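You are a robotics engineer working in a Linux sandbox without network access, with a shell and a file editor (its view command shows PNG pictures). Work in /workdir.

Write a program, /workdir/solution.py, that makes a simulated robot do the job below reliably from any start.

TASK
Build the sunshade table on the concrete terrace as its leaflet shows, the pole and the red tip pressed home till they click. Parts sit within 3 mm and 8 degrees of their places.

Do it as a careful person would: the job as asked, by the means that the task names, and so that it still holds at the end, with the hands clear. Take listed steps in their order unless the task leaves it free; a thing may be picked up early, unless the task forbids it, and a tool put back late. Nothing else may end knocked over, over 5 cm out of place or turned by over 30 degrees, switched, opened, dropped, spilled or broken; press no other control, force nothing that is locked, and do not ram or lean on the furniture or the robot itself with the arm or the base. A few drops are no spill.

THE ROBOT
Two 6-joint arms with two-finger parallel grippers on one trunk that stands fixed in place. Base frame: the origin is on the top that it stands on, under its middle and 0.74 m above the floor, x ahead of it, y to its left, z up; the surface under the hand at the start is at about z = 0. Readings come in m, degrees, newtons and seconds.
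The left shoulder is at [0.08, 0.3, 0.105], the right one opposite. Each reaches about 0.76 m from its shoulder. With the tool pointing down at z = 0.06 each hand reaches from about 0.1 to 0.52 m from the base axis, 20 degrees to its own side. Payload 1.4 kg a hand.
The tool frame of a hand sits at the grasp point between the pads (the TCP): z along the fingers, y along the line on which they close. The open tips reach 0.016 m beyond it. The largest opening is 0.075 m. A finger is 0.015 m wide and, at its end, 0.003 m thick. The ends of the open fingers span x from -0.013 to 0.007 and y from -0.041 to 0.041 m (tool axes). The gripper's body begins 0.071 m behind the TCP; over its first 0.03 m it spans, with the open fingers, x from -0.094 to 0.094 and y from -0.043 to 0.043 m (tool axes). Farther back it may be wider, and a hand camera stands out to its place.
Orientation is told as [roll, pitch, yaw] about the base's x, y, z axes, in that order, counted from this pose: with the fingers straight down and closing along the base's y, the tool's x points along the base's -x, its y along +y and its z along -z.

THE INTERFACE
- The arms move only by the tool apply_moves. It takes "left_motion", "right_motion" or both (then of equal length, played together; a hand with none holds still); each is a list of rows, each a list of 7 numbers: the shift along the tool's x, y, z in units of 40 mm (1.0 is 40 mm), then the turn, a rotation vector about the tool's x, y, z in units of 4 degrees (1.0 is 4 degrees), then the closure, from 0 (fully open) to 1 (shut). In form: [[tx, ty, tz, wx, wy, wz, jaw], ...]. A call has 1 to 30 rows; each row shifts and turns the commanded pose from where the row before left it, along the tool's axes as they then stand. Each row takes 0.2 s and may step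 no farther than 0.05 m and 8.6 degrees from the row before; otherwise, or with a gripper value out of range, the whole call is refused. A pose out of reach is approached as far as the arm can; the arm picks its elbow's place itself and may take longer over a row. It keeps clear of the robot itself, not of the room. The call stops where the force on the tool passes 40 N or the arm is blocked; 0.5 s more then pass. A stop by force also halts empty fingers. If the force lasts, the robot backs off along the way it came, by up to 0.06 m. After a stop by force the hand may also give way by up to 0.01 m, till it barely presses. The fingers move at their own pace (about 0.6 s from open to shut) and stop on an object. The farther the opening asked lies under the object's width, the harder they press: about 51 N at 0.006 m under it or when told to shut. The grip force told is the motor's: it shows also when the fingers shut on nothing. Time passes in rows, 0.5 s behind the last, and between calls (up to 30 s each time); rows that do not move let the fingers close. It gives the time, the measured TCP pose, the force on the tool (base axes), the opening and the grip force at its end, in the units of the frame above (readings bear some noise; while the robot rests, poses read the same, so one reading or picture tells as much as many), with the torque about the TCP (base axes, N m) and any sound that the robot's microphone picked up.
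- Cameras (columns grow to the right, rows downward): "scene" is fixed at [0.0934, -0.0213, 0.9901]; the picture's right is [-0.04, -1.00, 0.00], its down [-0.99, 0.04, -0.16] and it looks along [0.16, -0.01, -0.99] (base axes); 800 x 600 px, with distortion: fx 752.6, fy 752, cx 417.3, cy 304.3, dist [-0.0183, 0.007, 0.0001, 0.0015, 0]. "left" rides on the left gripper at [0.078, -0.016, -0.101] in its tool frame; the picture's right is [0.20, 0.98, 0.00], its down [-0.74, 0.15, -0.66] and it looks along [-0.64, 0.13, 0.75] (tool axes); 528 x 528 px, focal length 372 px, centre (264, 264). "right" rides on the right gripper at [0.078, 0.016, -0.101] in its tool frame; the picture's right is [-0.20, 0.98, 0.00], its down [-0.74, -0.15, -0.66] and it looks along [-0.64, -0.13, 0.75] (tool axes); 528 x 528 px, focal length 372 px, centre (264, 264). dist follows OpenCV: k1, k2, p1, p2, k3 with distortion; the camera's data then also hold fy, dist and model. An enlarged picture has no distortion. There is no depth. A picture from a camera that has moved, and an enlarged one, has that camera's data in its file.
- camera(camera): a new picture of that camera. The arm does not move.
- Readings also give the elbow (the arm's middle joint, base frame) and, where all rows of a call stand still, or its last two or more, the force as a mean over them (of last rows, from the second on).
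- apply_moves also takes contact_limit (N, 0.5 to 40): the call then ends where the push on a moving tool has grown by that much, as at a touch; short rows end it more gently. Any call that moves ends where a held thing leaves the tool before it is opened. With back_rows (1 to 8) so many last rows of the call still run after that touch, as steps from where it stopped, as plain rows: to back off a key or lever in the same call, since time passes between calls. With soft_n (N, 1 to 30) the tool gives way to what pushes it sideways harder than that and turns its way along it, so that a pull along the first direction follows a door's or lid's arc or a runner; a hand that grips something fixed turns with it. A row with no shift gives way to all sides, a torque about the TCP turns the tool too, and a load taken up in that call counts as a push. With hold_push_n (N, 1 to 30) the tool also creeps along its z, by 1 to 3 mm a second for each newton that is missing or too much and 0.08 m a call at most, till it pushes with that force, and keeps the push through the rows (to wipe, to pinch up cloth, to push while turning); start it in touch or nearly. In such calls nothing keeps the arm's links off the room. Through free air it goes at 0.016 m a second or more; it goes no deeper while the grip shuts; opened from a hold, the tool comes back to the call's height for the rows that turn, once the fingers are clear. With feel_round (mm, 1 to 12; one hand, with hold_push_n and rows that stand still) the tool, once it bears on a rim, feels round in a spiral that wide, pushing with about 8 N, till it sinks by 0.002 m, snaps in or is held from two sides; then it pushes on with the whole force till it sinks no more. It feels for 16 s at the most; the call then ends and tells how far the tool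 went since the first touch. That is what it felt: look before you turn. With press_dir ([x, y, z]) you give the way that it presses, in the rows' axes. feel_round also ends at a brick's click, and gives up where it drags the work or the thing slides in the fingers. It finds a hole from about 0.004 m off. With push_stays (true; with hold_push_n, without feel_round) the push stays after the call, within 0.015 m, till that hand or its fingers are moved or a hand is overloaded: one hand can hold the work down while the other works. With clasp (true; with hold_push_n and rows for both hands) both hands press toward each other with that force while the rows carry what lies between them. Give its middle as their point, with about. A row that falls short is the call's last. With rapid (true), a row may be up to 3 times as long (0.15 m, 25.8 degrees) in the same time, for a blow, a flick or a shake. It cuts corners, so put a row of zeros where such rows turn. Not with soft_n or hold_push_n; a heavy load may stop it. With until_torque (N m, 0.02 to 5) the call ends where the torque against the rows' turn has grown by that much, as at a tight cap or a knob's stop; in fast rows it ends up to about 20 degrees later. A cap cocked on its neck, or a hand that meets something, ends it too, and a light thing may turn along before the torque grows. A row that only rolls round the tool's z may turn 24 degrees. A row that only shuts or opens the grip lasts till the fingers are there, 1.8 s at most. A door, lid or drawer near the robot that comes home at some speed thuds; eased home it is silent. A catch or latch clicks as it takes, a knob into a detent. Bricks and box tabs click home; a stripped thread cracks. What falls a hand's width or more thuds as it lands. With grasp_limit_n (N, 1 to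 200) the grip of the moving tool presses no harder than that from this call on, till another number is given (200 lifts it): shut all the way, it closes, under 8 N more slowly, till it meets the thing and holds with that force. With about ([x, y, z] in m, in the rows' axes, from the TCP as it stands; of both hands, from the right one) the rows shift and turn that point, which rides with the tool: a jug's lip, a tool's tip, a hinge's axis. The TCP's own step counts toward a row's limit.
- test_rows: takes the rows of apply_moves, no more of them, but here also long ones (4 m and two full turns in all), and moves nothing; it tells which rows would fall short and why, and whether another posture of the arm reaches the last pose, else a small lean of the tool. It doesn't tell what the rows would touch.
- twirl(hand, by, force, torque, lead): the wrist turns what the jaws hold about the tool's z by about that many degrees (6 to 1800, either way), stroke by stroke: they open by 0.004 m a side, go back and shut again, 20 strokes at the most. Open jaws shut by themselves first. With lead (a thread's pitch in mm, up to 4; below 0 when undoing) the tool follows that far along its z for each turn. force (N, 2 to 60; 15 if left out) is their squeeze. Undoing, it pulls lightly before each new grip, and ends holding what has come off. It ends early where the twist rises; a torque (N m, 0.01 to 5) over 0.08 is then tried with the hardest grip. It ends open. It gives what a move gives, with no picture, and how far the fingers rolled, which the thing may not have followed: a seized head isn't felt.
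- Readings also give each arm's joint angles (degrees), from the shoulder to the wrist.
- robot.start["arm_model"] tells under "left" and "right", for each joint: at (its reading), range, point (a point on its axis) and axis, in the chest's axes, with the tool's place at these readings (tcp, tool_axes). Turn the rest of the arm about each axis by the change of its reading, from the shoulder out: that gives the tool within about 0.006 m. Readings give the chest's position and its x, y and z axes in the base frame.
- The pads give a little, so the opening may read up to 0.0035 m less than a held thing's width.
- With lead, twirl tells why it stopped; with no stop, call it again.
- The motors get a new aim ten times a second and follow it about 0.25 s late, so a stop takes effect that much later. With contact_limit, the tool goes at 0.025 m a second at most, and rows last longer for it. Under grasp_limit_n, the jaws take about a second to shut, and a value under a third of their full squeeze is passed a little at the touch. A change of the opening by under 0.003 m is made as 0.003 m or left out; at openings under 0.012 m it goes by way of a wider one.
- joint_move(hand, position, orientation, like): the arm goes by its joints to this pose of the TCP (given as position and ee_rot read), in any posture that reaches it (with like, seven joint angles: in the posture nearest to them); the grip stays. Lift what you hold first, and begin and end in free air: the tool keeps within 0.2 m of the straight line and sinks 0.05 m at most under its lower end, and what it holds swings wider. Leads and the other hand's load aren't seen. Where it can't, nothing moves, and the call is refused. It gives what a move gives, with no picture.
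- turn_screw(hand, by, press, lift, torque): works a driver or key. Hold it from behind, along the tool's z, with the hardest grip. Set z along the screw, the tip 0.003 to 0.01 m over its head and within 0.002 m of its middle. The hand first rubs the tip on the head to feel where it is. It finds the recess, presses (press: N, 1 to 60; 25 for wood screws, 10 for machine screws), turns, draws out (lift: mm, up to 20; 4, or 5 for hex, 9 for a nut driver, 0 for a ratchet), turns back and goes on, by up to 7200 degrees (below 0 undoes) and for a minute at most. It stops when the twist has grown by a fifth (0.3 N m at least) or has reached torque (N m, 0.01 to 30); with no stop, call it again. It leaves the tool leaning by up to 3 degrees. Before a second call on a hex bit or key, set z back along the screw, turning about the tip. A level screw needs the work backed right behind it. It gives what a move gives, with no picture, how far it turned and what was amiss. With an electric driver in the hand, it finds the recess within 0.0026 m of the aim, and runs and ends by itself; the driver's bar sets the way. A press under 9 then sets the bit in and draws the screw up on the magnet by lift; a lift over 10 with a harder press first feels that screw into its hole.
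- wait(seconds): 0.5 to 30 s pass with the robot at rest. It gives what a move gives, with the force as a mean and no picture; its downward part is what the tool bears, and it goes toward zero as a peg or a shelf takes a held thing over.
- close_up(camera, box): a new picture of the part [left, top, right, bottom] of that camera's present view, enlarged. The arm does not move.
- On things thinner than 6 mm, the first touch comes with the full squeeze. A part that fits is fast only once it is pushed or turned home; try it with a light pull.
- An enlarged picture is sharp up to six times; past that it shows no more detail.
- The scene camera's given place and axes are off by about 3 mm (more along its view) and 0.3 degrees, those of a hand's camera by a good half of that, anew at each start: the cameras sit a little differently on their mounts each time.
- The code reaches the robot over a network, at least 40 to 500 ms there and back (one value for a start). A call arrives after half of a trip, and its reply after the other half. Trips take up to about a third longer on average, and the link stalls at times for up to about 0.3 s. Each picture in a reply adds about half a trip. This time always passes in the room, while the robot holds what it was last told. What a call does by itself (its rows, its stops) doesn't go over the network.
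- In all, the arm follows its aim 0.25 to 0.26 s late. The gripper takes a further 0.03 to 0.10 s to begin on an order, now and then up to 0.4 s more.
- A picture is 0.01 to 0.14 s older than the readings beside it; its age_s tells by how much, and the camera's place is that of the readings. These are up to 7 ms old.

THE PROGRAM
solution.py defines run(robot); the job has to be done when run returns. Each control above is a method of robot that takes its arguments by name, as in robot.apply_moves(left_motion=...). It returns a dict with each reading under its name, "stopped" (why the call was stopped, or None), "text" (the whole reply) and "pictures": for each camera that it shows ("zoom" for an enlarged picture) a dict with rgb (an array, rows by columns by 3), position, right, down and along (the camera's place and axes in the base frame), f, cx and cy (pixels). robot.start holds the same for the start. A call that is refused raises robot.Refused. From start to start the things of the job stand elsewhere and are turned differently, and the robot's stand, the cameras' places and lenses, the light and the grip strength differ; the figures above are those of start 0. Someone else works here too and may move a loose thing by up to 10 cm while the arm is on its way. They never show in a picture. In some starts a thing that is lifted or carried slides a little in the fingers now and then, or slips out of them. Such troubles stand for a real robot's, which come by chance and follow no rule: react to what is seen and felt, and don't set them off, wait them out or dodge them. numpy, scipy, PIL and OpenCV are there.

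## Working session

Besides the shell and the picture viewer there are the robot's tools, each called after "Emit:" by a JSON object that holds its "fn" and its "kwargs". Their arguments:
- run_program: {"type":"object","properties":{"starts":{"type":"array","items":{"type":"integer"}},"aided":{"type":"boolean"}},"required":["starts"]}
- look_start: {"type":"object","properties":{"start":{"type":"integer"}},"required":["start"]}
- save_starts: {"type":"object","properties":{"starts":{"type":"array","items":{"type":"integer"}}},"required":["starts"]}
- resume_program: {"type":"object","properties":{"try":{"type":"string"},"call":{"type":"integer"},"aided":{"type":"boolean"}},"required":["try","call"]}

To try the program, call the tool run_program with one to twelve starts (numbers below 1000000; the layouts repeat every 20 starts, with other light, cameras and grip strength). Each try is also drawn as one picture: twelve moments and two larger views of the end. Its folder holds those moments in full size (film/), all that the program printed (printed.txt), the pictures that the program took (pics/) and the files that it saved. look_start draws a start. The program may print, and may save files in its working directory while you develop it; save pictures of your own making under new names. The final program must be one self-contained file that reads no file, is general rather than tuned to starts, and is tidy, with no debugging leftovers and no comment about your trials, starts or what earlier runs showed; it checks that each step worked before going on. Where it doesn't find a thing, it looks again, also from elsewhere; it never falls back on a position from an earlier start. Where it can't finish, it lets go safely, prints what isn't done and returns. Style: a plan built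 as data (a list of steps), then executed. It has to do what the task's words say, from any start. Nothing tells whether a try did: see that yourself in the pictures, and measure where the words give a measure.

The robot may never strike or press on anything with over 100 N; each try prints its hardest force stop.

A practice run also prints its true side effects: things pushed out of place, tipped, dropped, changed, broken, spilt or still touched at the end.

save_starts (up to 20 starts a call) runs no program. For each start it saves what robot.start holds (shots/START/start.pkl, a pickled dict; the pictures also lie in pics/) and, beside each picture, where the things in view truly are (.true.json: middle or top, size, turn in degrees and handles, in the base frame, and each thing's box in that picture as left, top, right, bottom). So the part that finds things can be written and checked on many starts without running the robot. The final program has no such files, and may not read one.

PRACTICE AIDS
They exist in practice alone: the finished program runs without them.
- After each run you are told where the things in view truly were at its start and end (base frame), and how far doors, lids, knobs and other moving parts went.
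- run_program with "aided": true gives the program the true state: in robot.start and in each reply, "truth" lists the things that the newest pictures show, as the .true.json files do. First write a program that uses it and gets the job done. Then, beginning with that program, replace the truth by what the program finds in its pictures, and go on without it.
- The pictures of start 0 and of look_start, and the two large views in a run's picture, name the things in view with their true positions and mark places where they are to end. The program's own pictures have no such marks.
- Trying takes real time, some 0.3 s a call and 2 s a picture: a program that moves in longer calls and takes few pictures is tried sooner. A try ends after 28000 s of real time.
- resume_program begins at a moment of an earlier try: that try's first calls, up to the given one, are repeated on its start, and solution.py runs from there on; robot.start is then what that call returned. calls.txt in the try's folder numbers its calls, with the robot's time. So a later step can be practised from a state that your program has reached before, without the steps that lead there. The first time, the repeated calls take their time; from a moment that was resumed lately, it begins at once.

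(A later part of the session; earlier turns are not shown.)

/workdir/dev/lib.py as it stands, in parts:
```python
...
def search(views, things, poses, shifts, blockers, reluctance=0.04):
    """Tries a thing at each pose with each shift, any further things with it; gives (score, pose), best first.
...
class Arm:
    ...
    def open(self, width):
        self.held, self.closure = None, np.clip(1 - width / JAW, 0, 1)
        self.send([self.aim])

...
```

```bash
cd /workdir && cat src/42_arm.py src/50_room.py src/30_vision.py
```

```text
def ball_row(a, b, radius, spacing):
    """Balls from a to b, all in mm."""
    n = int(np.ceil(norm(np.subtract(b, a)) / spacing)) + 1
    return np.c_[np.linspace(a, b, n), np.full(n, radius)] * MM


JAW = 75 * MM
PADS = shift(z=9 * MM)
FINGER = np.vstack([ball_row((back + r, r, z), (front - r, r, z), r, 1.5 * r + 3) for z, back, front, r in (
    (14, -8, 7, 2), (9, -12, 7, 2.6), (2, -18, 7, 3.4), (-6, -25, 7.5, 4.2), (-16, -34, 8, 5.2),
    (-28, -47, 9, 7), (-41, -68, 9, 9.5), (-57, -96, 10, 13))])
PALM = np.vstack([ball_row((-81, y, -71), (-3, y, -71), 14, 20) for y in (-29, 0, 29)] + [
    ball_row((-45, 0, -105), (-45, 0, -180), 32, 25), ball_row((-72, 0, -100), (-72, 0, -100), 24, 1),
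    ball_row((-10, 0, -125), (66, 0, -116), 10, 13)])
LINKS = (ball_row((0, 0, 70), (0, 0, 264), 40, 45),
         np.vstack([ball_row((-5, 0, -5), (-45, 0, 5), 52, 50), ball_row((-58, 0, 25), (0, 0, 252), 38, 40)]),
         np.vstack([ball_row((0, 0, 30), (0, 0, 30), 38, 1), ball_row((-35, 0, 74), (-62, 0, 74), 36, 30)]))
# The fingers, and their ends most of all, may come closer to the work than the rest of an arm.
NIMBLE = np.r_[np.ones(sum(map(len, LINKS)) + len(PALM) + 1), np.tile(np.where(FINGER[:, 2] > 0, 6, 2.5), 2)]
STIFFNESS = np.array([80, 80, 80, 10, 10, 10])
BACKLASH = 0.14 * DEG
TOUCH = 2.0
WRIGGLES = 2.5, 3.5, 5
# Expected size of an arm's errors: base pose, joint zeros, camera mount, backlash.
DOUBT = np.r_[np.array([15, 8, 8]) * MM, np.full(3, 1 * DEG), np.array([0.6, 0.5, 0.5, 4, 3, 3]) * DEG,
              np.full(3, 2 * MM), np.full(3, 0.2 * DEG), 0.4]


class Arm:
    """One arm: turns readings into true poses, and true poses into rows."""

    def __init__(self, robot, hand):
        self.robot, self.hand, self.chain = robot, hand, Chain(robot.start, hand)
        self.aim = self.reading = tool_reading(robot.start, hand)
        self.bracket = inverse(self.reading) @ camera_reading(robot.start['pictures'][hand])
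        self.q = self.chain.joints(self.reading)
        self.column = ball_row((0, 0, -60), (0, 0, 5), 58, 70) + np.r_[self.chain.foot, 0]
        self.lag, self.closure, self.width, self.wrench = 0.0, 0.0, JAW, np.zeros(6)
        self.held, self.in_hand, self.clicked = None, None, False
        self.white, self.sightings, self.drift, self.stops = np.ones(3), [], np.eye(4), []
        self.believe(np.zeros(len(DOUBT)))

    def believe(self, errors):
        self.errors, self.base = errors, twist(errors[:6])
        self.offsets, self.mount = errors[6:12], self.bracket @ twist(errors[12:18])

    def calibrate(self, camera, pivot, covariance):
        """Adds a camera pose measured round a pivot, and fits the arm's errors to all such."""
        noise = np.diag(np.r_[np.full(3, 0.4 * MM), np.full(3, 0.08 * DEG)] ** 2)
        weight = np.linalg.cholesky(np.linalg.inv(covariance + noise)).T
        self.sightings.append((self.q, self.lag, camera, pivot, weight))
        q, lag, camera, pivot, weight = map(np.array, zip(*self.sightings))

        def misfit(x):
            self.believe(x * DOUBT)
            off = inverse(pivot) @ self.tool_at(q, lag) @ self.mount @ inverse(camera) @ pivot
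            return np.r_[(weight @ np.c_[off[:, :3, 3], turn_of(off[:, :3, :3])][..., None]).ravel(), x]

        self.drift = np.eye(4)
        self.believe(DOUBT * least_squares(misfit, self.errors / DOUBT, loss='soft_l1', f_scale=2, max_nfev=12).x)

    def frames(self, q, lag=0.0):
        q = q + self.offsets + np.multiply.outer(lag * (1 + self.errors[18]), np.eye(6)[0])
        return [self.drift @ self.base @ frame for frame in self.chain.frames(q)]

    def tool_at(self, q, lag=0.0):
        return self.frames(q, lag)[-1]

    @property
    def tool(self):
        return self.tool_at(self.q, self.lag)

    def solve(self, tool):
        return self.chain.joints(inverse(self.drift @ self.base) @ tool) - self.offsets

    def balls(self, q, width, load=np.zeros((0, 3))):
        """Centres and radii of balls round the arm, and round a load's points in the tool's frame."""
        frames, finger = self.frames(q), FINGER + [0, width / 2, 0, 0]
        camera = np.r_[self.mount[:3, 3] - 13 * MM * self.mount[:3, 2], 20 * MM]
        hand = np.vstack([PALM, camera, finger, finger * [1, -1, 1, 1], np.c_[load, np.zeros(len(load))]])
        groups = [*zip(frames, LINKS), (frames[-1], hand)]
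        return (np.concatenate([carry(frame, balls[:, :3]) for frame, balls in groups], -2),
                np.concatenate([balls[:, 3] for _, balls in groups]))

    def load(self):
        return carry(self.in_hand, self.held.shape.skin) if self.held else np.zeros((0, 3))

    def body(self, q=None):
        centres, radii = self.balls(self.q if q is None else q, self.width)
        return Balls(np.vstack([np.c_[centres, radii], self.column]))

    def note(self, reading):
        q = self.chain.joints(reading)
        self.lag = np.clip(self.lag + self.q[0] - q[0], -BACKLASH, BACKLASH)
        self.reading, self.q = reading, q
        if self.held:
            self.held.pose = self.tool @ self.in_hand

    def hold(self, thing):
        self.held, self.in_hand = thing, inverse(self.tool) @ thing.pose

    def look(self, point=None, span=None):
        """A picture from the hand's camera once it is still, enlarged round a point if one is given."""
        for _ in range(3):
            before, whole = self.reading, View(self.robot.start['pictures'][self.hand], self.tool @ self.mount)
            picture = photograph(self.robot, self.hand, whole, point, span)
            self.note(camera_reading(picture) @ inverse(self.bracket))
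            if norm((self.reading - before)[:3, 3]) < 0.8 * MM and abs(self.reading - before).max() < 0.5 * DEG:
                break
        return View(picture, self.tool @ self.mount, self.white)

    def trust(self, view):
        """Takes a fitted view of its own camera as the truth about where the hand is just now."""
        self.drift = view.pose @ inverse(self.tool @ self.mount) @ self.drift

    def send(self, aims, **options):
        """Plays rows that lead the commanded pose through the aims, which are in the readings' terms."""
        for first in range(0, len(aims), 30):
            path = np.array([self.aim, *aims[first:first + 30]])
            steps = inverse(path[:-1]) @ path[1:]
            jaws = np.full(len(steps), self.closure)
            rows = np.c_[steps[:, :3, 3] / (40 * MM), turn_of(steps[:, :3, :3]) / (4 * DEG), jaws]
            try:
                reply = self.robot.apply_moves(**{self.hand + '_motion': rows.tolist()}, **options)
            except self.robot.Refused as refusal:
                raise Trouble('the %s arm refused a move: %s' % (self.hand, refusal))
            self.aim, self.width = path[-1], reply[self.hand + '_grip_width']
            self.wrench = np.r_[reply[self.hand + '_wrist_force'], reply[self.hand + '_ft_torque']]
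            self.clicked |= any(sound in reply['text'].lower() for sound in ('click', 'snap'))
            self.note(tool_reading(reply, self.hand))
            heard(reply)  #D
            if reply['stopped'] or 'out of reach' in reply['text']:
                self.aim = self.reading
                self.stops.append(self.q)
                raise Trouble('the %s arm was stopped: %s' % (self.hand, reply['stopped'] or 'out of reach'))

    def straight(self, aim, pace=20 * MM):
        """Aims that take the commanded pose straight to the last of them."""
        move, swing = aim[:3, 3] - self.aim[:3, 3], turn_of(self.aim[:3, :3].T @ aim[:3, :3])
        n = 1 + int(max(norm(move) / pace, norm(swing) / (5 * DEG)))
        share = np.arange(1, n + 1)[:, None] / n
        return pose(self.aim[:3, :3] @ turn(share * swing), self.aim[:3, 3] + share * move)

    def nudge(self, move, swing=np.zeros(3), point=np.zeros(3), pace=10 * MM):
        """Shifts the commanded pose and turns it about a point of the tool's frame."""
        pivot = pose(place=carry(self.aim, point[None])[0])
        self.send(self.straight(pivot @ twist(np.r_[move, swing]) @ inverse(pivot) @ self.aim, pace))

    def miss(self, goal, point):
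        """What a point of the tool's frame lacks of where a goal pose has it, and the turn that the tool lacks."""
        return carry(goal - self.tool, point[None])[0], turn_of(goal[:3, :3] @ self.tool[:3, :3].T)

    def settle(self, goal, point=np.zeros(3), across=1.5 * MM, askew=1 * DEG):
        """Goes to a pose through free air, and works off what the soft joints leave of the move."""
        for count in range(7):
            move, swing = self.miss(goal, point)
            if norm(move[:2]) < across and abs(move[2]) < 3 * MM and norm(swing) < askew:
                break
            gain = 0.75 if count else 1
            self.nudge(gain * move, gain * swing * (norm(swing) > 0.7 * askew), point)

    def glide(self, goal, point=np.zeros(3), across=1 * MM, step=6 * MM, wriggles=0):
        """Goes up or down to a pose in steps, each only while a point of the tool keeps to the plumb line.

        Gives the height that is left: more than a millimetre or so if something is in the way.
        A held part that sticks in a close fit is wriggled, up to so many times at one place.
        """
        way = np.sign(self.miss(goal, point)[0][2])
        least, unanswered, waited, tried = np.inf, 0.0, 0, 0
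        for _ in range(200):
            move, swing = self.miss(goal, point)
            left = way * move[2]
            trace('glide', move / MM, swing / DEG, self.wrench[:3])  #D
            if left < least - 0.7 * MM:
                least, unanswered = left, 0.0
            if left < 1 * MM:
                break
            resistance = -way * self.wrench[2] - way
            if unanswered > 22 * MM or resistance > (4 if unanswered > 5 * MM else 8):
                self.relax(way * TOUCH)
                if left < 3 * MM or tried == wriggles:
                    break
                self.wriggle(point, way * WRIGGLES[tried])
                move, unanswered, tried = self.miss(goal, point)[0], 0.0, tried + 1
                log('  wriggled from %.1f to' % (left / MM), move / MM)  #D
                if way * move[2] < left - 1.5 * MM:
                    goal, tried = shift(*-move[:2]) @ goal, 0
                continue
            waited = 0 if norm(move[:2]) < across * (1 + 0.15 * waited) else waited + 1
            advance = 0 if waited else np.clip(left, 1.5 * MM, step)
            unanswered += advance
            self.nudge(np.r_[0.75 * move[:2], way * advance], 0.3 * swing * (norm(swing) > 0.7 * DEG), point)
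        return left

    def straining(self, aim, wrenches):
        """Aims, from a given one, at which the soft joints give the tool so much more force and torque."""
        return self.chain.tool(self.chain.joints(aim) + wrenches @ self.chain.jacobian(self.q) / STIFFNESS)

    def pushing(self, aim, forces, point):
        return self.straining(aim, np.concatenate([forces, np.cross(self.reading[:3, :3] @ point, forces)], -1))

    def relax(self, push=0.0):
        """Takes the strain out of the joints, but for a push up or down, so that the hand stays put once free."""
        for _ in range(3):
            self.send([self.aim] * 4)
            trace('relax', self.wrench[:3], self.wrench[3:] * 10, self.tool[:3, 3] / MM)  #D
            excess = self.wrench + push * np.eye(6)[2]
            self.send(self.straight(self.straining(self.aim, 0.9 * excess)))
            if norm(excess[:3]) < 5:
                break

    def wriggle(self, point, push):
        """Pushes a point of the tool up or down with a force that leans every way in turn."""
        beat = np.arange(1, 23)
        lean = 0.65 * abs(push) * np.clip(np.minimum(beat - 1, 22 - beat) / 3, 0, 1)
        more = (push - np.sign(push) * TOUCH) * np.minimum(beat / 3, 1)
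        forces = np.c_[lean * np.cos(beat * np.pi / 4), lean * np.sin(beat * np.pi / 4), more]
        self.send(self.pushing(self.aim, forces, point))
        self.relax(np.sign(push) * TOUCH)

    def press(self, point, most):
        """Presses a point of the tool straight down, harder and harder till something clicks; tells whether it did."""
        slack, start = self.straining(self.aim, self.wrench * [0.5, 0.5, 1, 0.5, 0.5, 0.5]), self.tool[2, 3]
        for force in np.arange(6, most + 1, 3):
            self.send(self.straight(self.pushing(slack, -force * EZ, point), 4 * MM))
            trace('press', force, self.tool[:3, 3] / MM, self.wrench[:3])  #D
            if self.clicked or self.tool[2, 3] < start - 18 * MM:
                break
        self.relax(-TOUCH)
        return self.clicked

    def follow(self, route):
        """Goes through free air by a list of joint angles."""
        qs = np.vstack([np.linspace(a, b, 2 + int(abs(b - a).max() / (0.3 * DEG)))[1:]
                        for a, b in zip(route, route[1:])])
        tools = self.chain.tool(qs)
        steps = inverse(tools[:-1]) @ tools[1:]
        effort = np.maximum(norm(steps[:, :3, 3]) / (28 * MM), norm(turn_of(steps[:, :3, :3])) / (5.5 * DEG))
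        effort = np.r_[0, np.cumsum(effort)]
        inner = np.linspace(0, effort[-1], 3 + int(effort[-1]))[1:-1]
        marks = np.r_[inner[0] / 2, inner, (inner[-1] + effort[-1]) / 2]
        self.drift = np.eye(4)
        aims = tools[np.searchsorted(effort, marks)]
        self.send([*self.straight(aims[0]), *aims[1:], tools[-1]])

    def open(self, width):
        self.held, self.closure = None, np.clip(1 - width / JAW, 0, 1)
        self.send([self.aim])

    def shut(self, force):
        self.closure, self.clicked = 1.0, False
        self.send([self.aim], grasp_limit_n=force)


def photograph(robot, camera, whole, point, span):
    """A camera's picture; with a point, the part of its whole view that spans so much round it."""
    if point is not None:
        half = max(whole.size[0] / 12, 0.5 * span * whole.focal / norm(point - whole.eye))
        half = np.minimum(half * whole.size / whole.size[1], whole.size / 2)
        middle = np.clip(whole.pixels(point), half, whole.size - half)
        box = [int(v) for v in np.r_[middle - half, middle + half]]
        return robot.close_up(camera=camera, box=box)['pictures']['zoom']
    return robot.camera(camera=camera)['pictures'][camera]


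# ---------------------------------------------------------------- planning

LEVER = np.array([0.4, 0.4, 0.35, 0.28, 0.2, 0.1])
SIGHT = unit(np.array([0, -0.38, 1]))


class Room:
    """What the arms have to keep clear of, and ways through it."""

    def __init__(self, arms):
        self.arms, self.fixed, self.parts, self.bounds, self.haunts = arms, [], [], [], {}
        self.random = np.random.default_rng(0)

    def things(self):
        return self.fixed + [part for part in self.parts if part.pose is not None]

    def obstacles(self):
        """The things, the bounds, and the room that a part which isn't located may take up."""
        return self.things() + self.bounds + [haunt for part, haunt in self.haunts.items() if part.pose is None]
< truncated lines 286-327 >
            near = min(tree, key=lambda way: norm((way[-1] - target) * LEVER))
            q, clear = free(near[-1], target)
            if clear.sum() > 2 or clear.all():
                tree.append(near + [target if clear.all() else q[clear][-2]])
            return clear.all()

        trees = [[ends[0]]], [[ends[1]]]
        low, high = arm.chain.low + 8 * DEG, arm.chain.high - 8 * DEG
        joined = grow(trees[0], goal)
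        for count in range(500):
            if joined:
                break
            spread = min(0.05 + 0.004 * count, 0.3) / LEVER
            target = ends[0] + self.random.random() * (goal - ends[0]) + self.random.normal(0, spread)
            grow(trees[count % 2], np.clip(target, low, high))
            joined = grow(trees[1 - count % 2], trees[count % 2][-1][-1])
        if not joined:
            raise Trouble('no free way for the %s arm' % arm.hand)
        way = trees[0][-1] + trees[1][-1][-2::-1]
        for _ in range(25 if len(way) > 2 else 0):
            i, j = np.sort(self.random.choice(len(way) - 1, 2, replace=False))
            a, b = (way[k] + self.random.random() * (way[k + 1] - way[k]) for k in (i, j))
            if free(a, b)[1].all():
                way = way[:i + 1] + [a, b] + way[j + 1:]
        return way

    def travel(self, arm, goal, margin=18 * MM):
        if abs(goal - arm.q).max() > 1.5 * DEG:
            arm.follow(self.route(arm, goal, margin))

    def outlooks(self, arm, point, distances, margin, partner=None):
        """Free joint angles from which the hand's camera sees a point past the fingers, and its poses."""
        yaw, pitch, side, roll = self.random.uniform((-90, 85, -55, -110), (90, 205, 55, 110), (30000, 4)).T * DEG
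        axes = about(2, heading(point - arm.chain.foot) + yaw) @ about(1, pitch) @ about(0, side) @ about(2, roll)
        axes = axes @ arm.mount[:3, :3]
        cameras = pose(axes, point - self.random.uniform(*distances, (len(axes), 1)) * (axes @ SIGHT))
        q = arm.solve(cameras @ inverse(arm.mount))
        keep = np.flatnonzero(arm.chain.usable(q) & (cameras[:, 2, 3] > point[2] + 10 * MM))
        if len(keep):
            cells = np.rint(4 * unit(cameras[keep, :3, 3] - point) + 4).astype(int) @ [81, 9, 1]
            keep = keep[np.argsort(np.bincount(cells)[cells] * self.random.random(len(keep)))[:700]]
            keep = keep[self.gap(arm, q[keep], partner=partner) > margin]
        return q[keep], cameras[keep]


def apart(centres, radii, others, other_radii):
    """The least clearance of each set of balls from other balls."""
    squares = ((centres ** 2).sum(-1)[..., None] + (others ** 2).sum(-1)[..., None, :]
               - 2 * centres @ np.swapaxes(others, -1, -2))
    return (np.sqrt(np.maximum(squares, 0)) - radii[:, None] - other_radii).min((-2, -1))


# ---------------------------------------------------------------- pictures

class View:
    """A picture with its camera's pose in the base frame; white is the camera's colour cast."""

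    def __init__(self, picture, frame, white=np.ones(3)):
        self.rgb, self.pose, self.white = np.asarray(picture['rgb']), frame, white
        self.focal, self.centre = picture['f'], np.array([picture['cx'], picture['cy']]) - 0.5
        if picture.get('dist') is not None:
            lens, ideal = (np.array([[self.focal, 0, self.centre[0]], [0, fy, self.centre[1]], [0, 0, 1]])
                           for fy in (picture.get('fy', self.focal), self.focal))
            self.rgb = cv2.undistort(self.rgb, lens, np.array(picture['dist']), None, ideal)
        self.size = np.array(self.rgb.shape[1::-1])
        tone = cv2.GaussianBlur(np.log(self.rgb.astype('f4') + 40), (0, 0), 0.7)
        self.tone = 2 * tone - tone.mean(2, keepdims=True)
        self.maps = {}

    @property
    def eye(self):
        return self.pose[:3, 3]

    def pixels(self, points):
        local = (points - self.eye) @ self.pose[:3, :3]
        return local[..., :2] / np.maximum(local[..., 2:], MM) * self.focal + self.centre

    def grain(self, points):
        """The pixels, one at least, to the smallest detail that the shapes get right at these points."""
        return max(1.0, 0.3 * MM * self.focal / np.median(norm(points - self.eye)))

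    def on_level(self, pixel, z):
        """Where the ray through a pixel meets the level at height z."""
        ray = self.pose[:3, :3] @ np.r_[pixel - self.centre, self.focal]
        return self.eye + ray * (z - self.eye[2]) / min(ray[2], -1e-6)

    def shows(self, points, blockers):
        pixels = self.pixels(points)
        seen = ((pixels > 3) & (pixels < self.size - 4)).all(1)
        for blocker in blockers:
            seen[seen] = ~blocker.hides(self.eye, points[seen])
        return seen

    def outline(self, thing, blockers):
        """The thing's edges in sight: points, their normals in the picture, and their kinds."""
        edges = thing.shape.edges(carry(inverse(thing.pose), self.eye[None])[0])
        points = carry(thing.pose, edges[:, :3])
        along = self.pixels(points + 0.1 * MM * edges[:, 3:6] @ thing.pose[:3, :3].T) - self.pixels(points)
        long_enough = norm(along) > 0.03 * MM * self.focal / norm(points - self.eye)
        seen = self.shows(points, blockers) & long_enough
        return points[seen], unit(along[seen])[:, ::-1] * [1, -1], edges[seen, 6]

    def coloured(self, thing, blockers):
        """The thing's surface points in sight, by colour."""
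        bands = [(name, carry(thing.pose, points)) for name, points in thing.shape.colours]
        return [(name, points[self.shows(points, blockers)]) for name, points in bands]

    def likeness(self, colour):
        """For each pixel, from 0 to 1, how well it goes with a colour of the kit."""
        if colour not in self.maps:
            rgb = cv2.GaussianBlur(self.rgb, (0, 0), 0.8) / (255 * self.white)
            hue, depth, light = cv2.split(cv2.cvtColor(rgb.astype('f4'), cv2.COLOR_RGB2HSV))
            middle, spread, least, most, dimmest = COLOURS[colour]
            self.maps[colour] = np.clip(np.minimum.reduce([
                (spread - abs(wrap(hue - middle, 360))) / 6, (depth - least) / (0.3 * least + 0.02),
                (most - depth) / 0.08, (light - dimmest) / (0.6 * dimmest)]) + 0.5, 0, 1)
        return self.maps[colour]

    def edginess(self, shrink):
        """For eight directions, how near each pixel of a shrunk picture lies to such an edge."""
        if shrink not in self.maps:
            small = cv2.resize(self.tone, None, fx=1 / shrink, fy=1 / shrink, interpolation=cv2.INTER_AREA)
            gx, gy = cv2.Sobel(small, -1, 1, 0) / 8, cv2.Sobel(small, -1, 0, 1) / 8
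            xx, xy, yy = (gx * gx).sum(2), (gx * gy).sum(2), (gy * gy).sum(2)
            layers = []
            for angle in np.arange(8) * np.pi / 8:
                c, s = float(np.cos(angle)), float(np.sin(angle))
                across = np.clip(c * c * xx + 2 * c * s * xy + s * s * yy, 0, xx + yy)
                lead = np.maximum(np.sqrt(across) - 1.5 * np.sqrt(xx + yy - across), 0)
                layers.append(cv2.GaussianBlur(np.tanh(lead / 0.03), (0, 0), 1.0))
            self.maps[shrink] = np.array(layers) - 0.5 * np.mean(layers, 0)
        return self.maps[shrink]

    def match(self, points, normals, thin, reach):
        """Looks across each expected edge: where the picture's edge is, and how clear it is."""
        pixels, offsets = self.pixels(points), np.arange(-reach - 2, reach + 2.01, 0.5)
        line = pixels[:, None] + offsets[:, None] * normals[:, None]
        aside = (normals[:, ::-1] * [-1, 1])[:, None]
        tone = sum(cv2.remap(self.tone, (line + k * aside).astype('f4'), None, cv2.INTER_LINEAR,
                             borderMode=cv2.BORDER_REPLICATE) for k in (-1.5, 0, 1.5)) / 3
        grey = tone.mean(2)
        before, after = grey[:, :-8] - grey[:, 4:-4], grey[:, 8:] - grey[:, 4:-4]
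        groove = np.where(np.minimum(before, after) > 0, 3.5 * (before + after), 0)
        strength = np.where(thin[:, None] > 0, groove, norm(tone[:, 6:-2] - tone[:, 2:-6]))
        a, b, c, offsets = strength[:, :-2], strength[:, 1:-1], strength[:, 2:], offsets[5:-5]
        merit = np.where((b >= a) & (b > c) & (b > 0.04), np.tanh(b / 0.2), 0)
        best = np.arange(len(points)), (merit * np.exp(-1.4 * (offsets / reach) ** 2)).argmax(1)
        between = np.clip((a - c)[best] / np.minimum((a - 2 * b + c)[best], -1e-6), -1, 1) / 4
        return pixels + (offsets[best[1]] + between)[:, None] * normals, merit[best]


def look_up(layers, pixels, *layer):
    """Values of a map at pixels; 0 outside it."""
    x, y = np.moveaxis(np.rint(pixels).astype(int), -1, 0)
    height, width = layers.shape[-2:]
    inside = (x >= 0) & (x < width) & (y >= 0) & (y < height)
    return layers[(*layer, y.clip(0, height - 1), x.clip(0, width - 1))] * inside


def directions(normals):
    """Each edge's direction, one of eight, and a weight by which rare directions count for more."""
    layer = np.rint(heading(normals) / (np.pi / 8)).astype(int) % 8
    weight = np.bincount(layer)[layer] ** -0.5
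    return layer, weight * len(weight) / (weight.sum() + 1e-9)


def lattice(step, spans, axes=np.eye(3)):
    """Shifts in steps, up to the spans either way along three axes (columns)."""
    ticks = [np.arange(-(span // step), span // step + 1) * step for span in spans]
    return np.transpose(combine(*ticks)) @ axes.T, step


def search(views, things, poses, shifts, blockers, reluctance=0.04):
    """Tries a thing at each pose with each shift, any further things with it; gives (score, pose), best first.

    reluctance is what the longest shift costs.
    """
    moves, step = shifts
    riding = [np.eye(4) if thing.pose is None else inverse(things[0].pose) @ thing.pose for thing in things]
    found = []
    for frame in poses:
        trial = [Thing(thing.name, thing.shape, frame @ offset) for thing, offset in zip(things, riding)]
        sums, counts = np.zeros((2, len(moves))), np.full((2, 1), 12.0)
        for view in views:
            shrink = int(np.clip(step * view.focal / norm(trial[0].middle - view.eye) / 1.6, 1, 6))
            for thing in trial:
                points, normals, thin = view.outline(thing, trial + blockers)
                keep = np.flatnonzero(thin == 0)
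                keep = keep[::1 + len(keep) // 120]
                layer, weight = directions(normals[keep])
                pixels = (view.pixels(points[keep] + moves[:, None]) + 0.5) / shrink - 0.5
                sums[0] += look_up(view.edginess(shrink), pixels, layer) @ weight
                counts[0] += len(keep)
                for colour, points in view.coloured(thing, trial + blockers):
                    points = points[::1 + len(points) // 40]
                    sums[1] += 0.5 * look_up(view.likeness(colour), view.pixels(points + moves[:, None])).sum(1)
                    counts[1] += len(points)
        score = (sums / counts).sum(0) - reluctance * (norm(moves) / (norm(moves).max() + MM)) ** 2
        found.append((score.max(), pose(place=moves[score.argmax()]) @ frame))
    return sorted(found, key=lambda entry: -entry[0])


Play = namedtuple('Play', 'items frame sigma')


def play(items, frame, shift_mm, turn_deg):
    """Lets views or things move together by about so much, along and round a frame's axes."""
    return Play(items, frame.copy(), np.r_[np.ones(3) * shift_mm * MM, np.ones(3) * turn_deg * DEG] + 1e-7)


def fit(views, things, plays, blockers, reaches=(6, 4, 3, 2)):
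    """Moves what has play till the things' edges lie on the pictures'; gives the moves' covariance."""
    starts = [[item.pose for item in p.items] for p in plays]
    stiffness = np.concatenate([p.sigma for p in plays]) ** -2
    x = np.zeros(len(stiffness))
    for reach in reaches:
        pairs = []
        for view in views:
            for thing in things:
                points, normals, thin = view.outline(thing, blockers)
                if len(points):
                    grain = view.grain(points)
                    pairs.append((view, thing, carry(inverse(thing.pose), points), normals / grain,
                                  *view.match(points, normals, thin, round(reach * grain))))
        for _ in range(4):
            normal, pull = np.diag(stiffness), stiffness * x
            for view, thing, local, normals, seen, merit in pairs:
                points = carry(thing.pose, local)
                pixels, depth = view.pixels(points), (points - view.eye) @ view.pose[:3, 2]
                error = ((pixels - seen) * normals).sum(1)
                slope = np.c_[view.focal * normals, ((view.centre - pixels) * normals).sum(1)]
                slope = slope / depth[:, None] @ view.pose[:3, :3].T
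                rows = np.zeros((len(points), len(x)))
                for i, p in enumerate(plays):
                    sign = (thing in p.items) - (view in p.items)
                    if sign:
                        way = sign * slope @ p.frame[:3, :3]
                        rows[:, 6 * i:6 * i + 6] = np.c_[way, np.cross(carry(inverse(p.frame), points), way)]
                weight = merit / (1 + (error / (0.35 * reach)) ** 2) ** 2
                # An outline may look a little swollen or shrunk, which tells nothing about its distance.
                outward = np.sign(((pixels - view.pixels(thing.middle)) * normals).sum(1))
                swell = rows.T @ (weight * outward) / (weight.sum() + 10)
                weighted = (rows - np.outer(outward, swell)).T * weight
                normal += weighted @ rows
                pull += weighted @ error
            x -= np.linalg.solve(normal, pull)
            moved = {}
            for p, first, move in zip(plays, starts, x.reshape(-1, 6)):
                for item, frame in zip(p.items, first):
                    moved[item] = item.pose = p.frame @ twist(move) @ inverse(p.frame) @ moved.get(item, frame)
    return np.linalg.inv(normal)


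def support(views, thing, blockers, slack=0.5 * MM):
    """The shares of a thing's edges and colours that the pictures bear out, and its edges in sight."""
    edges, colours = [np.zeros(0)], [np.zeros(0)]
    for view in views:
        points, normals, thin = view.outline(thing, blockers)
        if len(points):
            allowed = np.maximum(0.8, slack * view.focal / norm(points - view.eye))
            seen, merit = view.match(points, normals, thin, int(np.median(allowed)) + 2)
            in_place = norm(seen - view.pixels(points)) < allowed
            edges.append(directions(normals)[1] * np.minimum(2 * merit, 1) * in_place)
        colours += [look_up(view.likeness(name), view.pixels(spots)) for name, spots in view.coloured(thing, blockers)]
    edges, colours = np.concatenate(edges), np.concatenate(colours)
    return edges.sum() / max(len(edges), 1), colours.sum() / max(len(colours), 1), len(edges)
```

```bash
cd /workdir && cat dev/hooks.py dev/t41.py dev/t43.py dev/t20.py dev/t19.py dev/snapshot.py dev/replay.py; cat build.py
```

```text
# ---------------------------------------------------------------- development hooks
import pickle, time, os, traceback
np.set_printoptions(precision=1, suppress=True, linewidth=220)
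DEV = dict(calls=[], snaps=0, t0=time.time(), out='.')
def log(*a):
    with open(DEV['out'] + '/log.txt', 'a') as f: print('[%d %.0fs]' % (len(DEV['calls']), time.process_time()), *a, file=f)
    if DEV['out'] != '.': print('[%d]' % len(DEV['calls']), *a)
def overlay(v, things, blockers, crop=None, size=420):
    o = np.zeros(2); w, h = v.size; k = 1
    if crop is not None:
        c = v.pixels(crop[0]); r = crop[1] * v.focal / norm(crop[0] - v.eye); k = size / (2 * r); o = c - r; w = h = size
    im = cv2.warpAffine(v.rgb[..., ::-1].copy(), np.array([[k, 0, -o[0] * k], [0, k, -o[1] * k]]), (int(w), int(h)), flags=cv2.INTER_CUBIC)
    for i, t in enumerate(things):
        for u in (v.pixels(v.outline(t, blockers)[0]) - o) * k:
            cv2.circle(im, tuple(int(x) for x in np.round(u * 16)), 8, ((0, 255, 0), (255, 255, 0), (255, 0, 255))[min(i, 2)], -1, cv2.LINE_AA, 4)
    return im
def snap(tag, views, things, blockers, crop=None):
    ims = [overlay(v, things, blockers, crop) for v in views]; h = max(i.shape[0] for i in ims)
    os.makedirs(DEV['out'] + '/snap', exist_ok=True)
    cv2.imwrite('%s/snap/%04d_%s.jpg' % (DEV['out'], len(DEV['calls']), tag.replace(' ', '_')), np.hstack([np.pad(i, ((0, h - i.shape[0]), (0, 0), (0, 0))) for i in ims]), [1, 92])
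class Recorder:
    def __init__(s, robot):
        s.robot, s.start, s.Refused = robot, robot.start, robot.Refused
    def __getattr__(s, name):
        def call(**k):
            r = getattr(s.robot, name)(**k)
            keep = dict(r)
            keep['pictures'] = {c: dict(p, rgb=cv2.imencode('.png', np.asarray(p['rgb']))[1]) for c, p in r.get('pictures', {}).items()}
            if DEV['out'] == '.':
                with open('rec.pkl', 'ab') as f: pickle.dump((name, k, keep), f)
            DEV['calls'].append((name, k, dict(keep, pictures={})))
            for t in r.get('truth') or []:
                if t['name'] in ('concrete terrace',): DEV['ter'] = t
            return r
        return call
plain_run = run
def run(robot):
    rec = Recorder(robot); pickle.dump(robot.start, open('rec.pkl', 'wb')); cv2.setNumThreads(1)
    try: plain_run(rec)
    except Exception: print(traceback.format_exc()[-900:]); log(traceback.format_exc())
TRACE = []
def trace(*a):
    with open(DEV['out'] + '/trace.txt', 'a') as f: print('[%d]' % len(DEV['calls']), *a, file=f)
def heard(reply):
    extra = [l for l in reply['text'].splitlines() if not l.startswith(('t:', 'left_', 'right_', 'chest', 'stops so far')) and 'joints allow' not in l]
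    if extra or reply['stopped']: log('TEXT', extra, reply['stopped'])
TRUE_NAMES = {'stool': 'toy stool', 'short blue sleeve': 'short paper sleeve', 'long pink sleeve': 'long paper sleeve', 'red tip': 'sunshade tip'}
def compare(bench, part):
    if part.pose is None: return log('  MISSING', part.name)
    rel = carry(inverse(bench.terrace.pose), part.middle[None])[0] / MM
    tr = DEV['calls'][-1][2].get('truth') if DEV['calls'] else None
    DEV['ter'] = ([t for t in tr or [] if t['name'] == 'concrete terrace'] or [DEV.get('ter')])[0]
    c = [t for t in tr or [] if t['name'] == TRUE_NAMES.get(part.name, part.name)]
    msg = ''
    if c and DEV['ter']:
        off = np.r_[bench.terrace.pose[:2, 3] - DEV['ter']['centre'][:2], 0]
        t = min(c, key=lambda t: norm(t['centre'] + off - part.middle)); msg = 'err %s true tilt %s' % ((part.middle - t['centre'] - off) / MM, t['tilt'])
    log('  at', part.name, rel, 'tilt %.1f' % (np.arccos(np.clip(part.pose[2, 2], -1, 1)) / DEG), msg)
def true_seat(part):
    c = [t for t in DEV['calls'][-1][2].get('truth') or [] if t['name'] == TRUE_NAMES.get(part.name, part.name)]
    if c and DEV.get('ter'):
        t = min(c, key=lambda t: norm(t['centre'] - part.middle))
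        log('  TRUE', part.name, (np.array(t['centre']) - np.r_[DEV['ter']['centre'][:2], 0]) / MM, {k: t[k] for k in t if k in ('tilt', 'turn', 'yaw')}, 'terrace', np.array(DEV['ter']['centre']) / MM, {k: DEV['ter'][k] for k in DEV['ter'] if k in ('tilt', 'turn', 'yaw')})
"""in_fingers on the picture of the failed pole grip"""
import sys,json;sys.path.insert(0,'dev')
import lib,snapshot
from lib import *
DEV['out']='view'
def pic(f):
    p=json.load(open(f+'.json'));p['rgb']=cv2.imread(f+'.png')[...,::-1].copy();return p
class R:
    start=pickle.load(open('runs/028_start60/rec.pkl','rb'))
    def close_up(s,**k): return {'pictures':{'zoom':s.p}}
r=R()
b,(arm,)=snapshot.restore(lib,'runs/028_start60/state/0307_in_fingers.pkl',r)
print('grasp',inverse(arm.in_hand)[:3]*[1,1,1,1000], arm.q/DEG)
for k in 305,316,359:
    r.p=pic('runs/027_start60/pics/%d_zoom'%k)
    arm.note(camera_reading(r.p)@inverse(arm.bracket));DEV['calls'][:]=[0]*k
    print('q',arm.q/DEG,'foot',arm.held.pose[:3,3]/MM,'axis',arm.held.pose[:2,2]/DEG)
    b.gauge.in_fingers(arm)
    print('foot',arm.held.pose[:3,3]/MM,'axis',arm.held.pose[:2,2]/DEG)
    try: print(b.planner.release(arm,PLAN[2])[:3,3])
    except Trouble as e: print(e)
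"""the failed table top: grip, line-up and entry check from its own pictures"""
import sys,json;sys.path.insert(0,'dev')
import lib,snapshot
from lib import *
DEV['out']='view'
def pic(k):
    f='runs/027_start69/pics/%d_zoom'%k
    p=json.load(open(f+'.json'));p['rgb']=cv2.imread(f+'.png')[...,::-1].copy();return p
class R:
    start=pickle.load(open('runs/028_start69/rec.pkl','rb'))
    def close_up(s,**k): return {'pictures':{'zoom':s.p}}
r=R()
b,(arm,part)=snapshot.restore(lib,'runs/028_start69/state/0390_before_grip.pkl',r)
helper=b.room.other(arm)
def at(a,k):
    r.p=pic(k);a.note(camera_reading(r.p)@inverse(a.bracket));DEV['calls'][:]=[0]*k
print('terrace',b.bench.terrace.pose[:3,3]/MM)
pick=b.planner.plan([part],PLAN[4]);g=inverse(pick.part_pose)@pick.tool
print(pick.arm.hand,g[:3,3]/MM,g[:3,2]*10,g[:3,0]*10,'spread',pick.spread)
at(arm,455);b.gauge.before_grip(arm,part)
at(arm,467);arm.width=.0512;part.pose=arm.tool@inverse(g);arm.hold(part)
b.gauge.in_fingers(arm);print('in hand centre',(arm.in_hand@shift(z=.004))[:3,3]/MM)
at(arm,471)
b.room.travel=lambda a,q:at(a,476)
b.gauge.line_up(arm,PLAN[4],[arm.q]);print('in hand centre',(arm.in_hand@shift(z=.004))[:3,3]/MM)
arm.note(tool_reading({'left_position': [0.3259, -0.021, 0.172], 'left_ee_rot': [-2.9, -46.4, -46.2]},'left'))
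print('believed',(part.middle-b.bench.terrace.pose[:3,3])/MM)
at(helper,489);b.gauge.measure(helper,part,PLAN[4],10*MM)
import sys;sys.path.insert(0,'dev')
from t19 import *
import lib
lib.log=lambda *a:None
import os;ONLY=[x for x in os.environ.get("ONLY","").split(",") if x]
P=pickle.load(open('dev/poses.pkl','rb'))
def plan(pl,p,st):
    try: return pl.plan([p],st)
    except Trouble: return Pick(np.inf)
def describe(pl,p,st,pk):
    o='%s%s %.0f t%.0f'%('/' if abs(p.pose[2,2])<.5 else '',pk.arm.hand[0],pk.cost,np.arccos(-pk.tool[2,2])/DEG)
    if pl.care<1: o+=' care%.1f'%pl.care
    if pk.stop is not None:
        o+=' VIA'+('^' if pk.stop[2,2]>.5 else '')
        p.pose=pk.stop;pk=plan(pl,p,st)
        return o+' '+(describe(pl,p,st,pk) if pk.arm else 'FAIL')
    G=inverse(pk.part_pose)@pk.tool;c,t=pl.on_seat(pk.arm,p,st,G[None])
    if st.press: o+=' L%.0f'%(leverage(pk.arm,pk.arm.solve(t[0]))/MM)
    elif st.on_pole: o+=' d%.0f'%((t[0]@inverse(G))[2,3]/MM-st.seat[1])
    return o
for s in map(int,sys.argv[1:]):
    b=bench(s);b.choose_rests()
    for a in b.arms: a.q=b.rests[a][0]
    parts=b.room.parts
    have=list(P[s])
    for p in parts:
        c=[h for h in have if h[0]==TRUE_NAMES.get(p.name,p.name)] or [h for h in P[(s+20)%40] if h[0]==TRUE_NAMES.get(p.name,p.name)]
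        if c: p.pose=c[0][1]; have=[h for h in have if h is not c[0]]
        if p.kind.holder: p.pose=b.held_by_board(p.kind)
    pl=Planner(b);out=[];t0=time.time()
    for p,st in zip(parts,PLAN):
        if ONLY and p.kind.name not in ONLY: pass
        elif p.pose is None: out.append('-')
        else:
            pk=plan(pl,p,st)
            out.append(describe(pl,p,st,pk) if pk.arm else 'FAIL')
        p.seat=seat_of(st);p.pose=b.terrace.pose@p.seat
    print(s,' | '.join(out),'%.0fs'%(time.time()-t0),flush=True)
import sys;sys.path.insert(0,'dev')
from lib import *
from show import *
import json,glob
def truth(s): return json.load(open(glob.glob(f'shots/{s}/pics/*scene*.true.json')[0]))['things']
S={'toy stool':STOOL,'short paper sleeve':SHORT_SLEEVE,'long paper sleeve':LONG_SLEEVE,'round table top':TABLE_TOP,'large canopy':LARGE_CANOPY,'small canopy':SMALL_CANOPY,'bamboo pole':POLE,'sunshade tip':TIP}
SC=pickle.load(open('dev/scene.pkl','rb'))
class Fake:
    def __init__(s,n): s.start=pickle.load(open(f'shots/{n}/start.pkl','rb'))
def bench(s):
    b=Bench(Fake(s));b.find_site();b.scene.white=np.median(b.whiten(b.scene),0);return b
if __name__=='__main__':
  stats={};poses={}
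  for s in range(40):
    b=bench(s);v=b.scene;tr=truth(s);bl=b.room.blockers()
    ter=[t for t in tr if t['name']=='concrete terrace'][0];off=np.r_[b.terrace.pose[:2,3]-ter['centre'][:2],0]
    poses[s]=[]
    for t in tr:
        if t['name'] not in S: continue
        sh=S[t['name']];T=Thing(t['name'],sh)
        c=shift(*(t['centre']+off))@spin(np.arange(0,360,10)*DEG if t['tilt']>45 else np.arange(0,40,4)*DEG)@pose(about(1,(t['tilt'] if t['tilt']>45 else 0)*DEG))@shift(z=-sh.height/2)
        T.pose=search([v],[T],c,lattice(.001,(.004,.004,0)),bl)[0][1]
        poses[s].append((t['name'],T.pose,t['tilt']))
        hsv=cv2.cvtColor((cv2.GaussianBlur(v.rgb,(0,0),.8)/(255*v.white)).astype('f4'),cv2.COLOR_RGB2HSV)
        for name,pts in v.coloured(T,bl+[T]):
            if len(pts)<15: continue
            px=v.pixels(pts);x,y=np.rint(px).astype(int).T;h=hsv[y,x].copy();h[:,0]=wrap(h[:,0]-COLOURS[name][0],360)+COLOURS[name][0]
            stats.setdefault((t['name'],name),[]).append(np.percentile(h,[30,50,80],axis=0))
    for nm,pts in (('board',carry(b.board.pose,np.transpose(combine(np.arange(-100,121,10)*MM,np.arange(-290,291,10)*MM,6*MM)))),('table',np.transpose(combine(np.arange(.12,.55,.02),np.arange(-.42,.42,.02),0.)))):
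        x,y=v.pixels(pts[v.shows(pts+MM*EZ,bl)]).astype(int).T;h=hsv[y,x];stats.setdefault((nm,''),[]).append(np.percentile(h,[10,50,90],axis=0))
  for k,a in stats.items():
    a=np.array(a)*[1,100,100];print(k,len(a))
    for j,n in enumerate('HSV'): print('   ',n,'lo',np.percentile(a[:,0,j],[0,10,50]),'med',np.percentile(a[:,1,j],[0,50,100]),'hi',np.percentile(a[:,2,j],[50,90,100]))
  pickle.dump(poses,open('dev/poses.pkl','wb'))
"""snapshot.py RUN...: replays a try with its own source and pickles the builder at chosen moments into RUN/state/"""
import sys,os,pickle,importlib.util,io
sys.path.insert(0,'/workdir/dev')
from replay import *
def constants(m):
    c={}
    for k,v in vars(m).items():
        if k.isupper() and isinstance(v,(m.Box,m.Lathe,m.Kind)): c[k]=v
        if isinstance(v,m.Kind): c[k+'.shape']=v.shape
    for i,s in enumerate(m.PLAN): c['PLAN%d'%i]=s
    return c
def dump(m,obj,path):
    ids={id(v):k for k,v in constants(m).items()}
    class P(pickle.Pickler):
        def persistent_id(s,o):
            if isinstance(o,m.Recorder): return 'robot'
            if isinstance(o,type) and o.__module__==m.__name__: return 'class '+o.__name__
            if isinstance(o,m.View): o.maps={}
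            return ids.get(id(o))
    with open(path,'wb') as f: P(f,2).dump(obj)
def restore(m,path,robot):
    c=constants(m)
    class U(pickle.Unpickler):
        def persistent_load(s,k): return robot if k=='robot' else getattr(m,k[6:]) if k.startswith('class ') else c[k]
    out=U(open(path,'rb')).load();b=out[0].bench
    for p in b.room.parts: p.last_foot=getattr(p,'last_foot',np.zeros(3))
    b.room.haunts=getattr(b.room,"haunts",{});b.stand=[t for t in b.room.fixed if t.name=="stand"][0]
    return out
if __name__=='__main__':
  for run in sys.argv[1:]:
    spec=importlib.util.spec_from_file_location('old',run+'/solution.py');m=importlib.util.module_from_spec(spec);sys.modules['old']=m;spec.loader.exec_module(m)
    m.log=m.trace=m.snap=lambda *a:None;m.DEV['out']='/tmp';os.makedirs(run+'/state',exist_ok=True);B=[]
    def hook(cls,name):
        f=getattr(cls,name)
        def g(self,*a):
            if name=='attempt': B[:]=[self]
            scene=B[0].bench.scene;tone=scene.tone;rgb=scene.rgb;scene.tone=scene.rgb=None
            dump(m,(B[0],a),'%s/state/%04d_%s.pkl'%(run,len(m.DEV['calls']),name));scene.tone,scene.rgb=tone,rgb
            return f(self,*a)
        setattr(cls,name,g)
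    hook(m.Builder,'attempt');hook(m.Builder,'insert');hook(m.Gauge,'in_fingers');hook(m.Gauge,'line_up');hook(m.Gauge,'measure');hook(m.Gauge,'before_grip')
    try: m.plain_run(m.Recorder(Replay(run,int(os.environ.get("STOP",0)) or None)))
    except End as e: print(e)
    print(run,len(m.DEV['calls']),flush=True)
"""replay.py RUN [extra.py]: runs the present source on a recorded try; goes on with ideal moves after its end"""
import sys,pickle,subprocess,os,cv2,numpy as np
def load(run):
    f=open(run+'/rec.pkl','rb');st=pickle.load(f);calls=[]
    if isinstance(st,tuple): return st
    try:
        while 1: calls.append(pickle.load(f))
    except EOFError: return st,calls
def decode(r):
    r=dict(r);r['pictures']={c:dict(p,rgb=cv2.imdecode(p['rgb'],1)) for c,p in r['pictures'].items()};return r
class End(BaseException): pass
class Replay:
    class Refused(Exception): pass
    def __init__(s,run,stop=None): s.start,s.calls=load(run);s.i=0;s.stop=stop or len(s.calls)
    def __getattr__(s,name):
        def call(**k):
            if s.i>=s.stop: raise End('end of record')
            n,kk,r=s.calls[s.i]
            if n!=name or set(k)!=set(kk): raise End('diverged at %d: %s %s for %s %s'%(s.i,name,list(k),n,list(kk)))
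            s.i+=1;return decode(r)
        return call
if __name__=='__main__':
    subprocess.run(['python3','/workdir/build.py','lib']+sys.argv[2:]);sys.path.insert(0,'/workdir/dev')
    import lib
    lib.DEV['out']='/workdir/view'
    rec=lib.Recorder(Replay(sys.argv[1]))
    try: lib.plain_run(rec)
    except End as e: print(e)
import glob,sys,re
mode=sys.argv[1] if len(sys.argv)>1 else 'dev'
extra=sys.argv[2:]
files=sorted(glob.glob('/workdir/src/*.py'))
src=''.join(open(f).read() for f in files)
if mode=='final':
    src=''.join(l for l in src.splitlines(True) if not l.rstrip().endswith('#D')).rstrip()+'\n'
else:
    src+=''.join(open(f).read() for f in extra)+open('/workdir/dev/hooks.py').read()
open('/workdir/solution.py' if mode!='lib' else '/workdir/dev/lib.py','w').write(src)
compile(src,'solution','exec');print(mode,len(src.splitlines()),'lines')
```

```bash
cd /workdir && ls runs | tr '\n' ' ' | tail -c 1500; echo; python3 - <<'E'
import glob,re
for f in sorted(glob.glob('runs/0[12]*/log.txt')):
    if int(f.split('/')[1][:3])<15: continue
    L=open(f).read().splitlines();step=None
    for i,l in enumerate(L):
        if '=====' in l: step=l.split('=====')[1].strip()
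        m=re.search(r'lowered, left ([-\d.]+) drop (-?\d+)',l)
        if m and float(m.group(1))>4 and 'onto' in step and 'tip' not in step:
            ent=[x for x in L[max(0,i-14):i] if 'entered' in x]
            nxt=[x for x in L[i:i+14] if 'measured' in x or 'TROUBLE' in x]
            print(f.split('/')[1],step[:14],ent[-1].split('entered,')[1] if ent else '',m.group(0),'|',nxt[0].split(']',1)[1][:60] if nxt else '')
E
```

```text
002_start1 003_start12 004_start12 005_start0 005_start1 005_start12 006_start1 007_start12 007_start21 009_start12 010_start12 011_start0 012_start0 013_start1 014_start0 014_start12 015_start0 015_start10 015_start12 015_start25 016_start2 016_start25 016_start3 017_start4 018_start0 018_start1 018_start2 018_start5 018_start7 018_start8 019_start2 020_start1 020_start10 020_start11 020_start13 020_start16 020_start17 020_start19 020_start3 020_start4 020_start6 020_start7 020_start9 021_start0 021_start1 021_start12 021_start14 021_start15 021_start17 021_start18 021_start19 021_start2 021_start5 021_start6 021_start8 022_start0 022_start15 022_start17 022_start18 022_start3 022_start6 023_start20 023_start22 023_start23 023_start24 023_start26 023_start27 023_start28 023_start29 023_start30 023_start31 023_start32 023_start33 024_start21 024_start25 024_start30 024_start31 024_start33 024_start34 024_start35 024_start36 024_start37 024_start38 024_start39 025_start40 025_start42 025_start43 025_start44 025_start46 025_start47 025_start48 025_start49 025_start50 025_start52 025_start55 025_start57 026_start41 026_start45 026_start51 026_start53 026_start54 026_start56 027_start60 027_start61 027_start62 027_start63 027_start64 027_start65 027_start66 027_start67 027_start68 027_start69 027_start70 027_start71 028_start60 028_start69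 029_start69 030_start69 
018_start0 large canopy o  left 4.2 lowered, left 42.1 drop 0 |    measured [-0.1 -0.2 -2. ] tilt [ 0.2 -0. ] turn 0.7
018_start7 large canopy o  left 0.9 lowered, left 38.5 drop 0 |    measured [ 0.1 -0.  -2.5] tilt [0.3 0.1] turn -1.1
020_start10 short sleeve o  lowered, left 9.1 drop 0 | 
```

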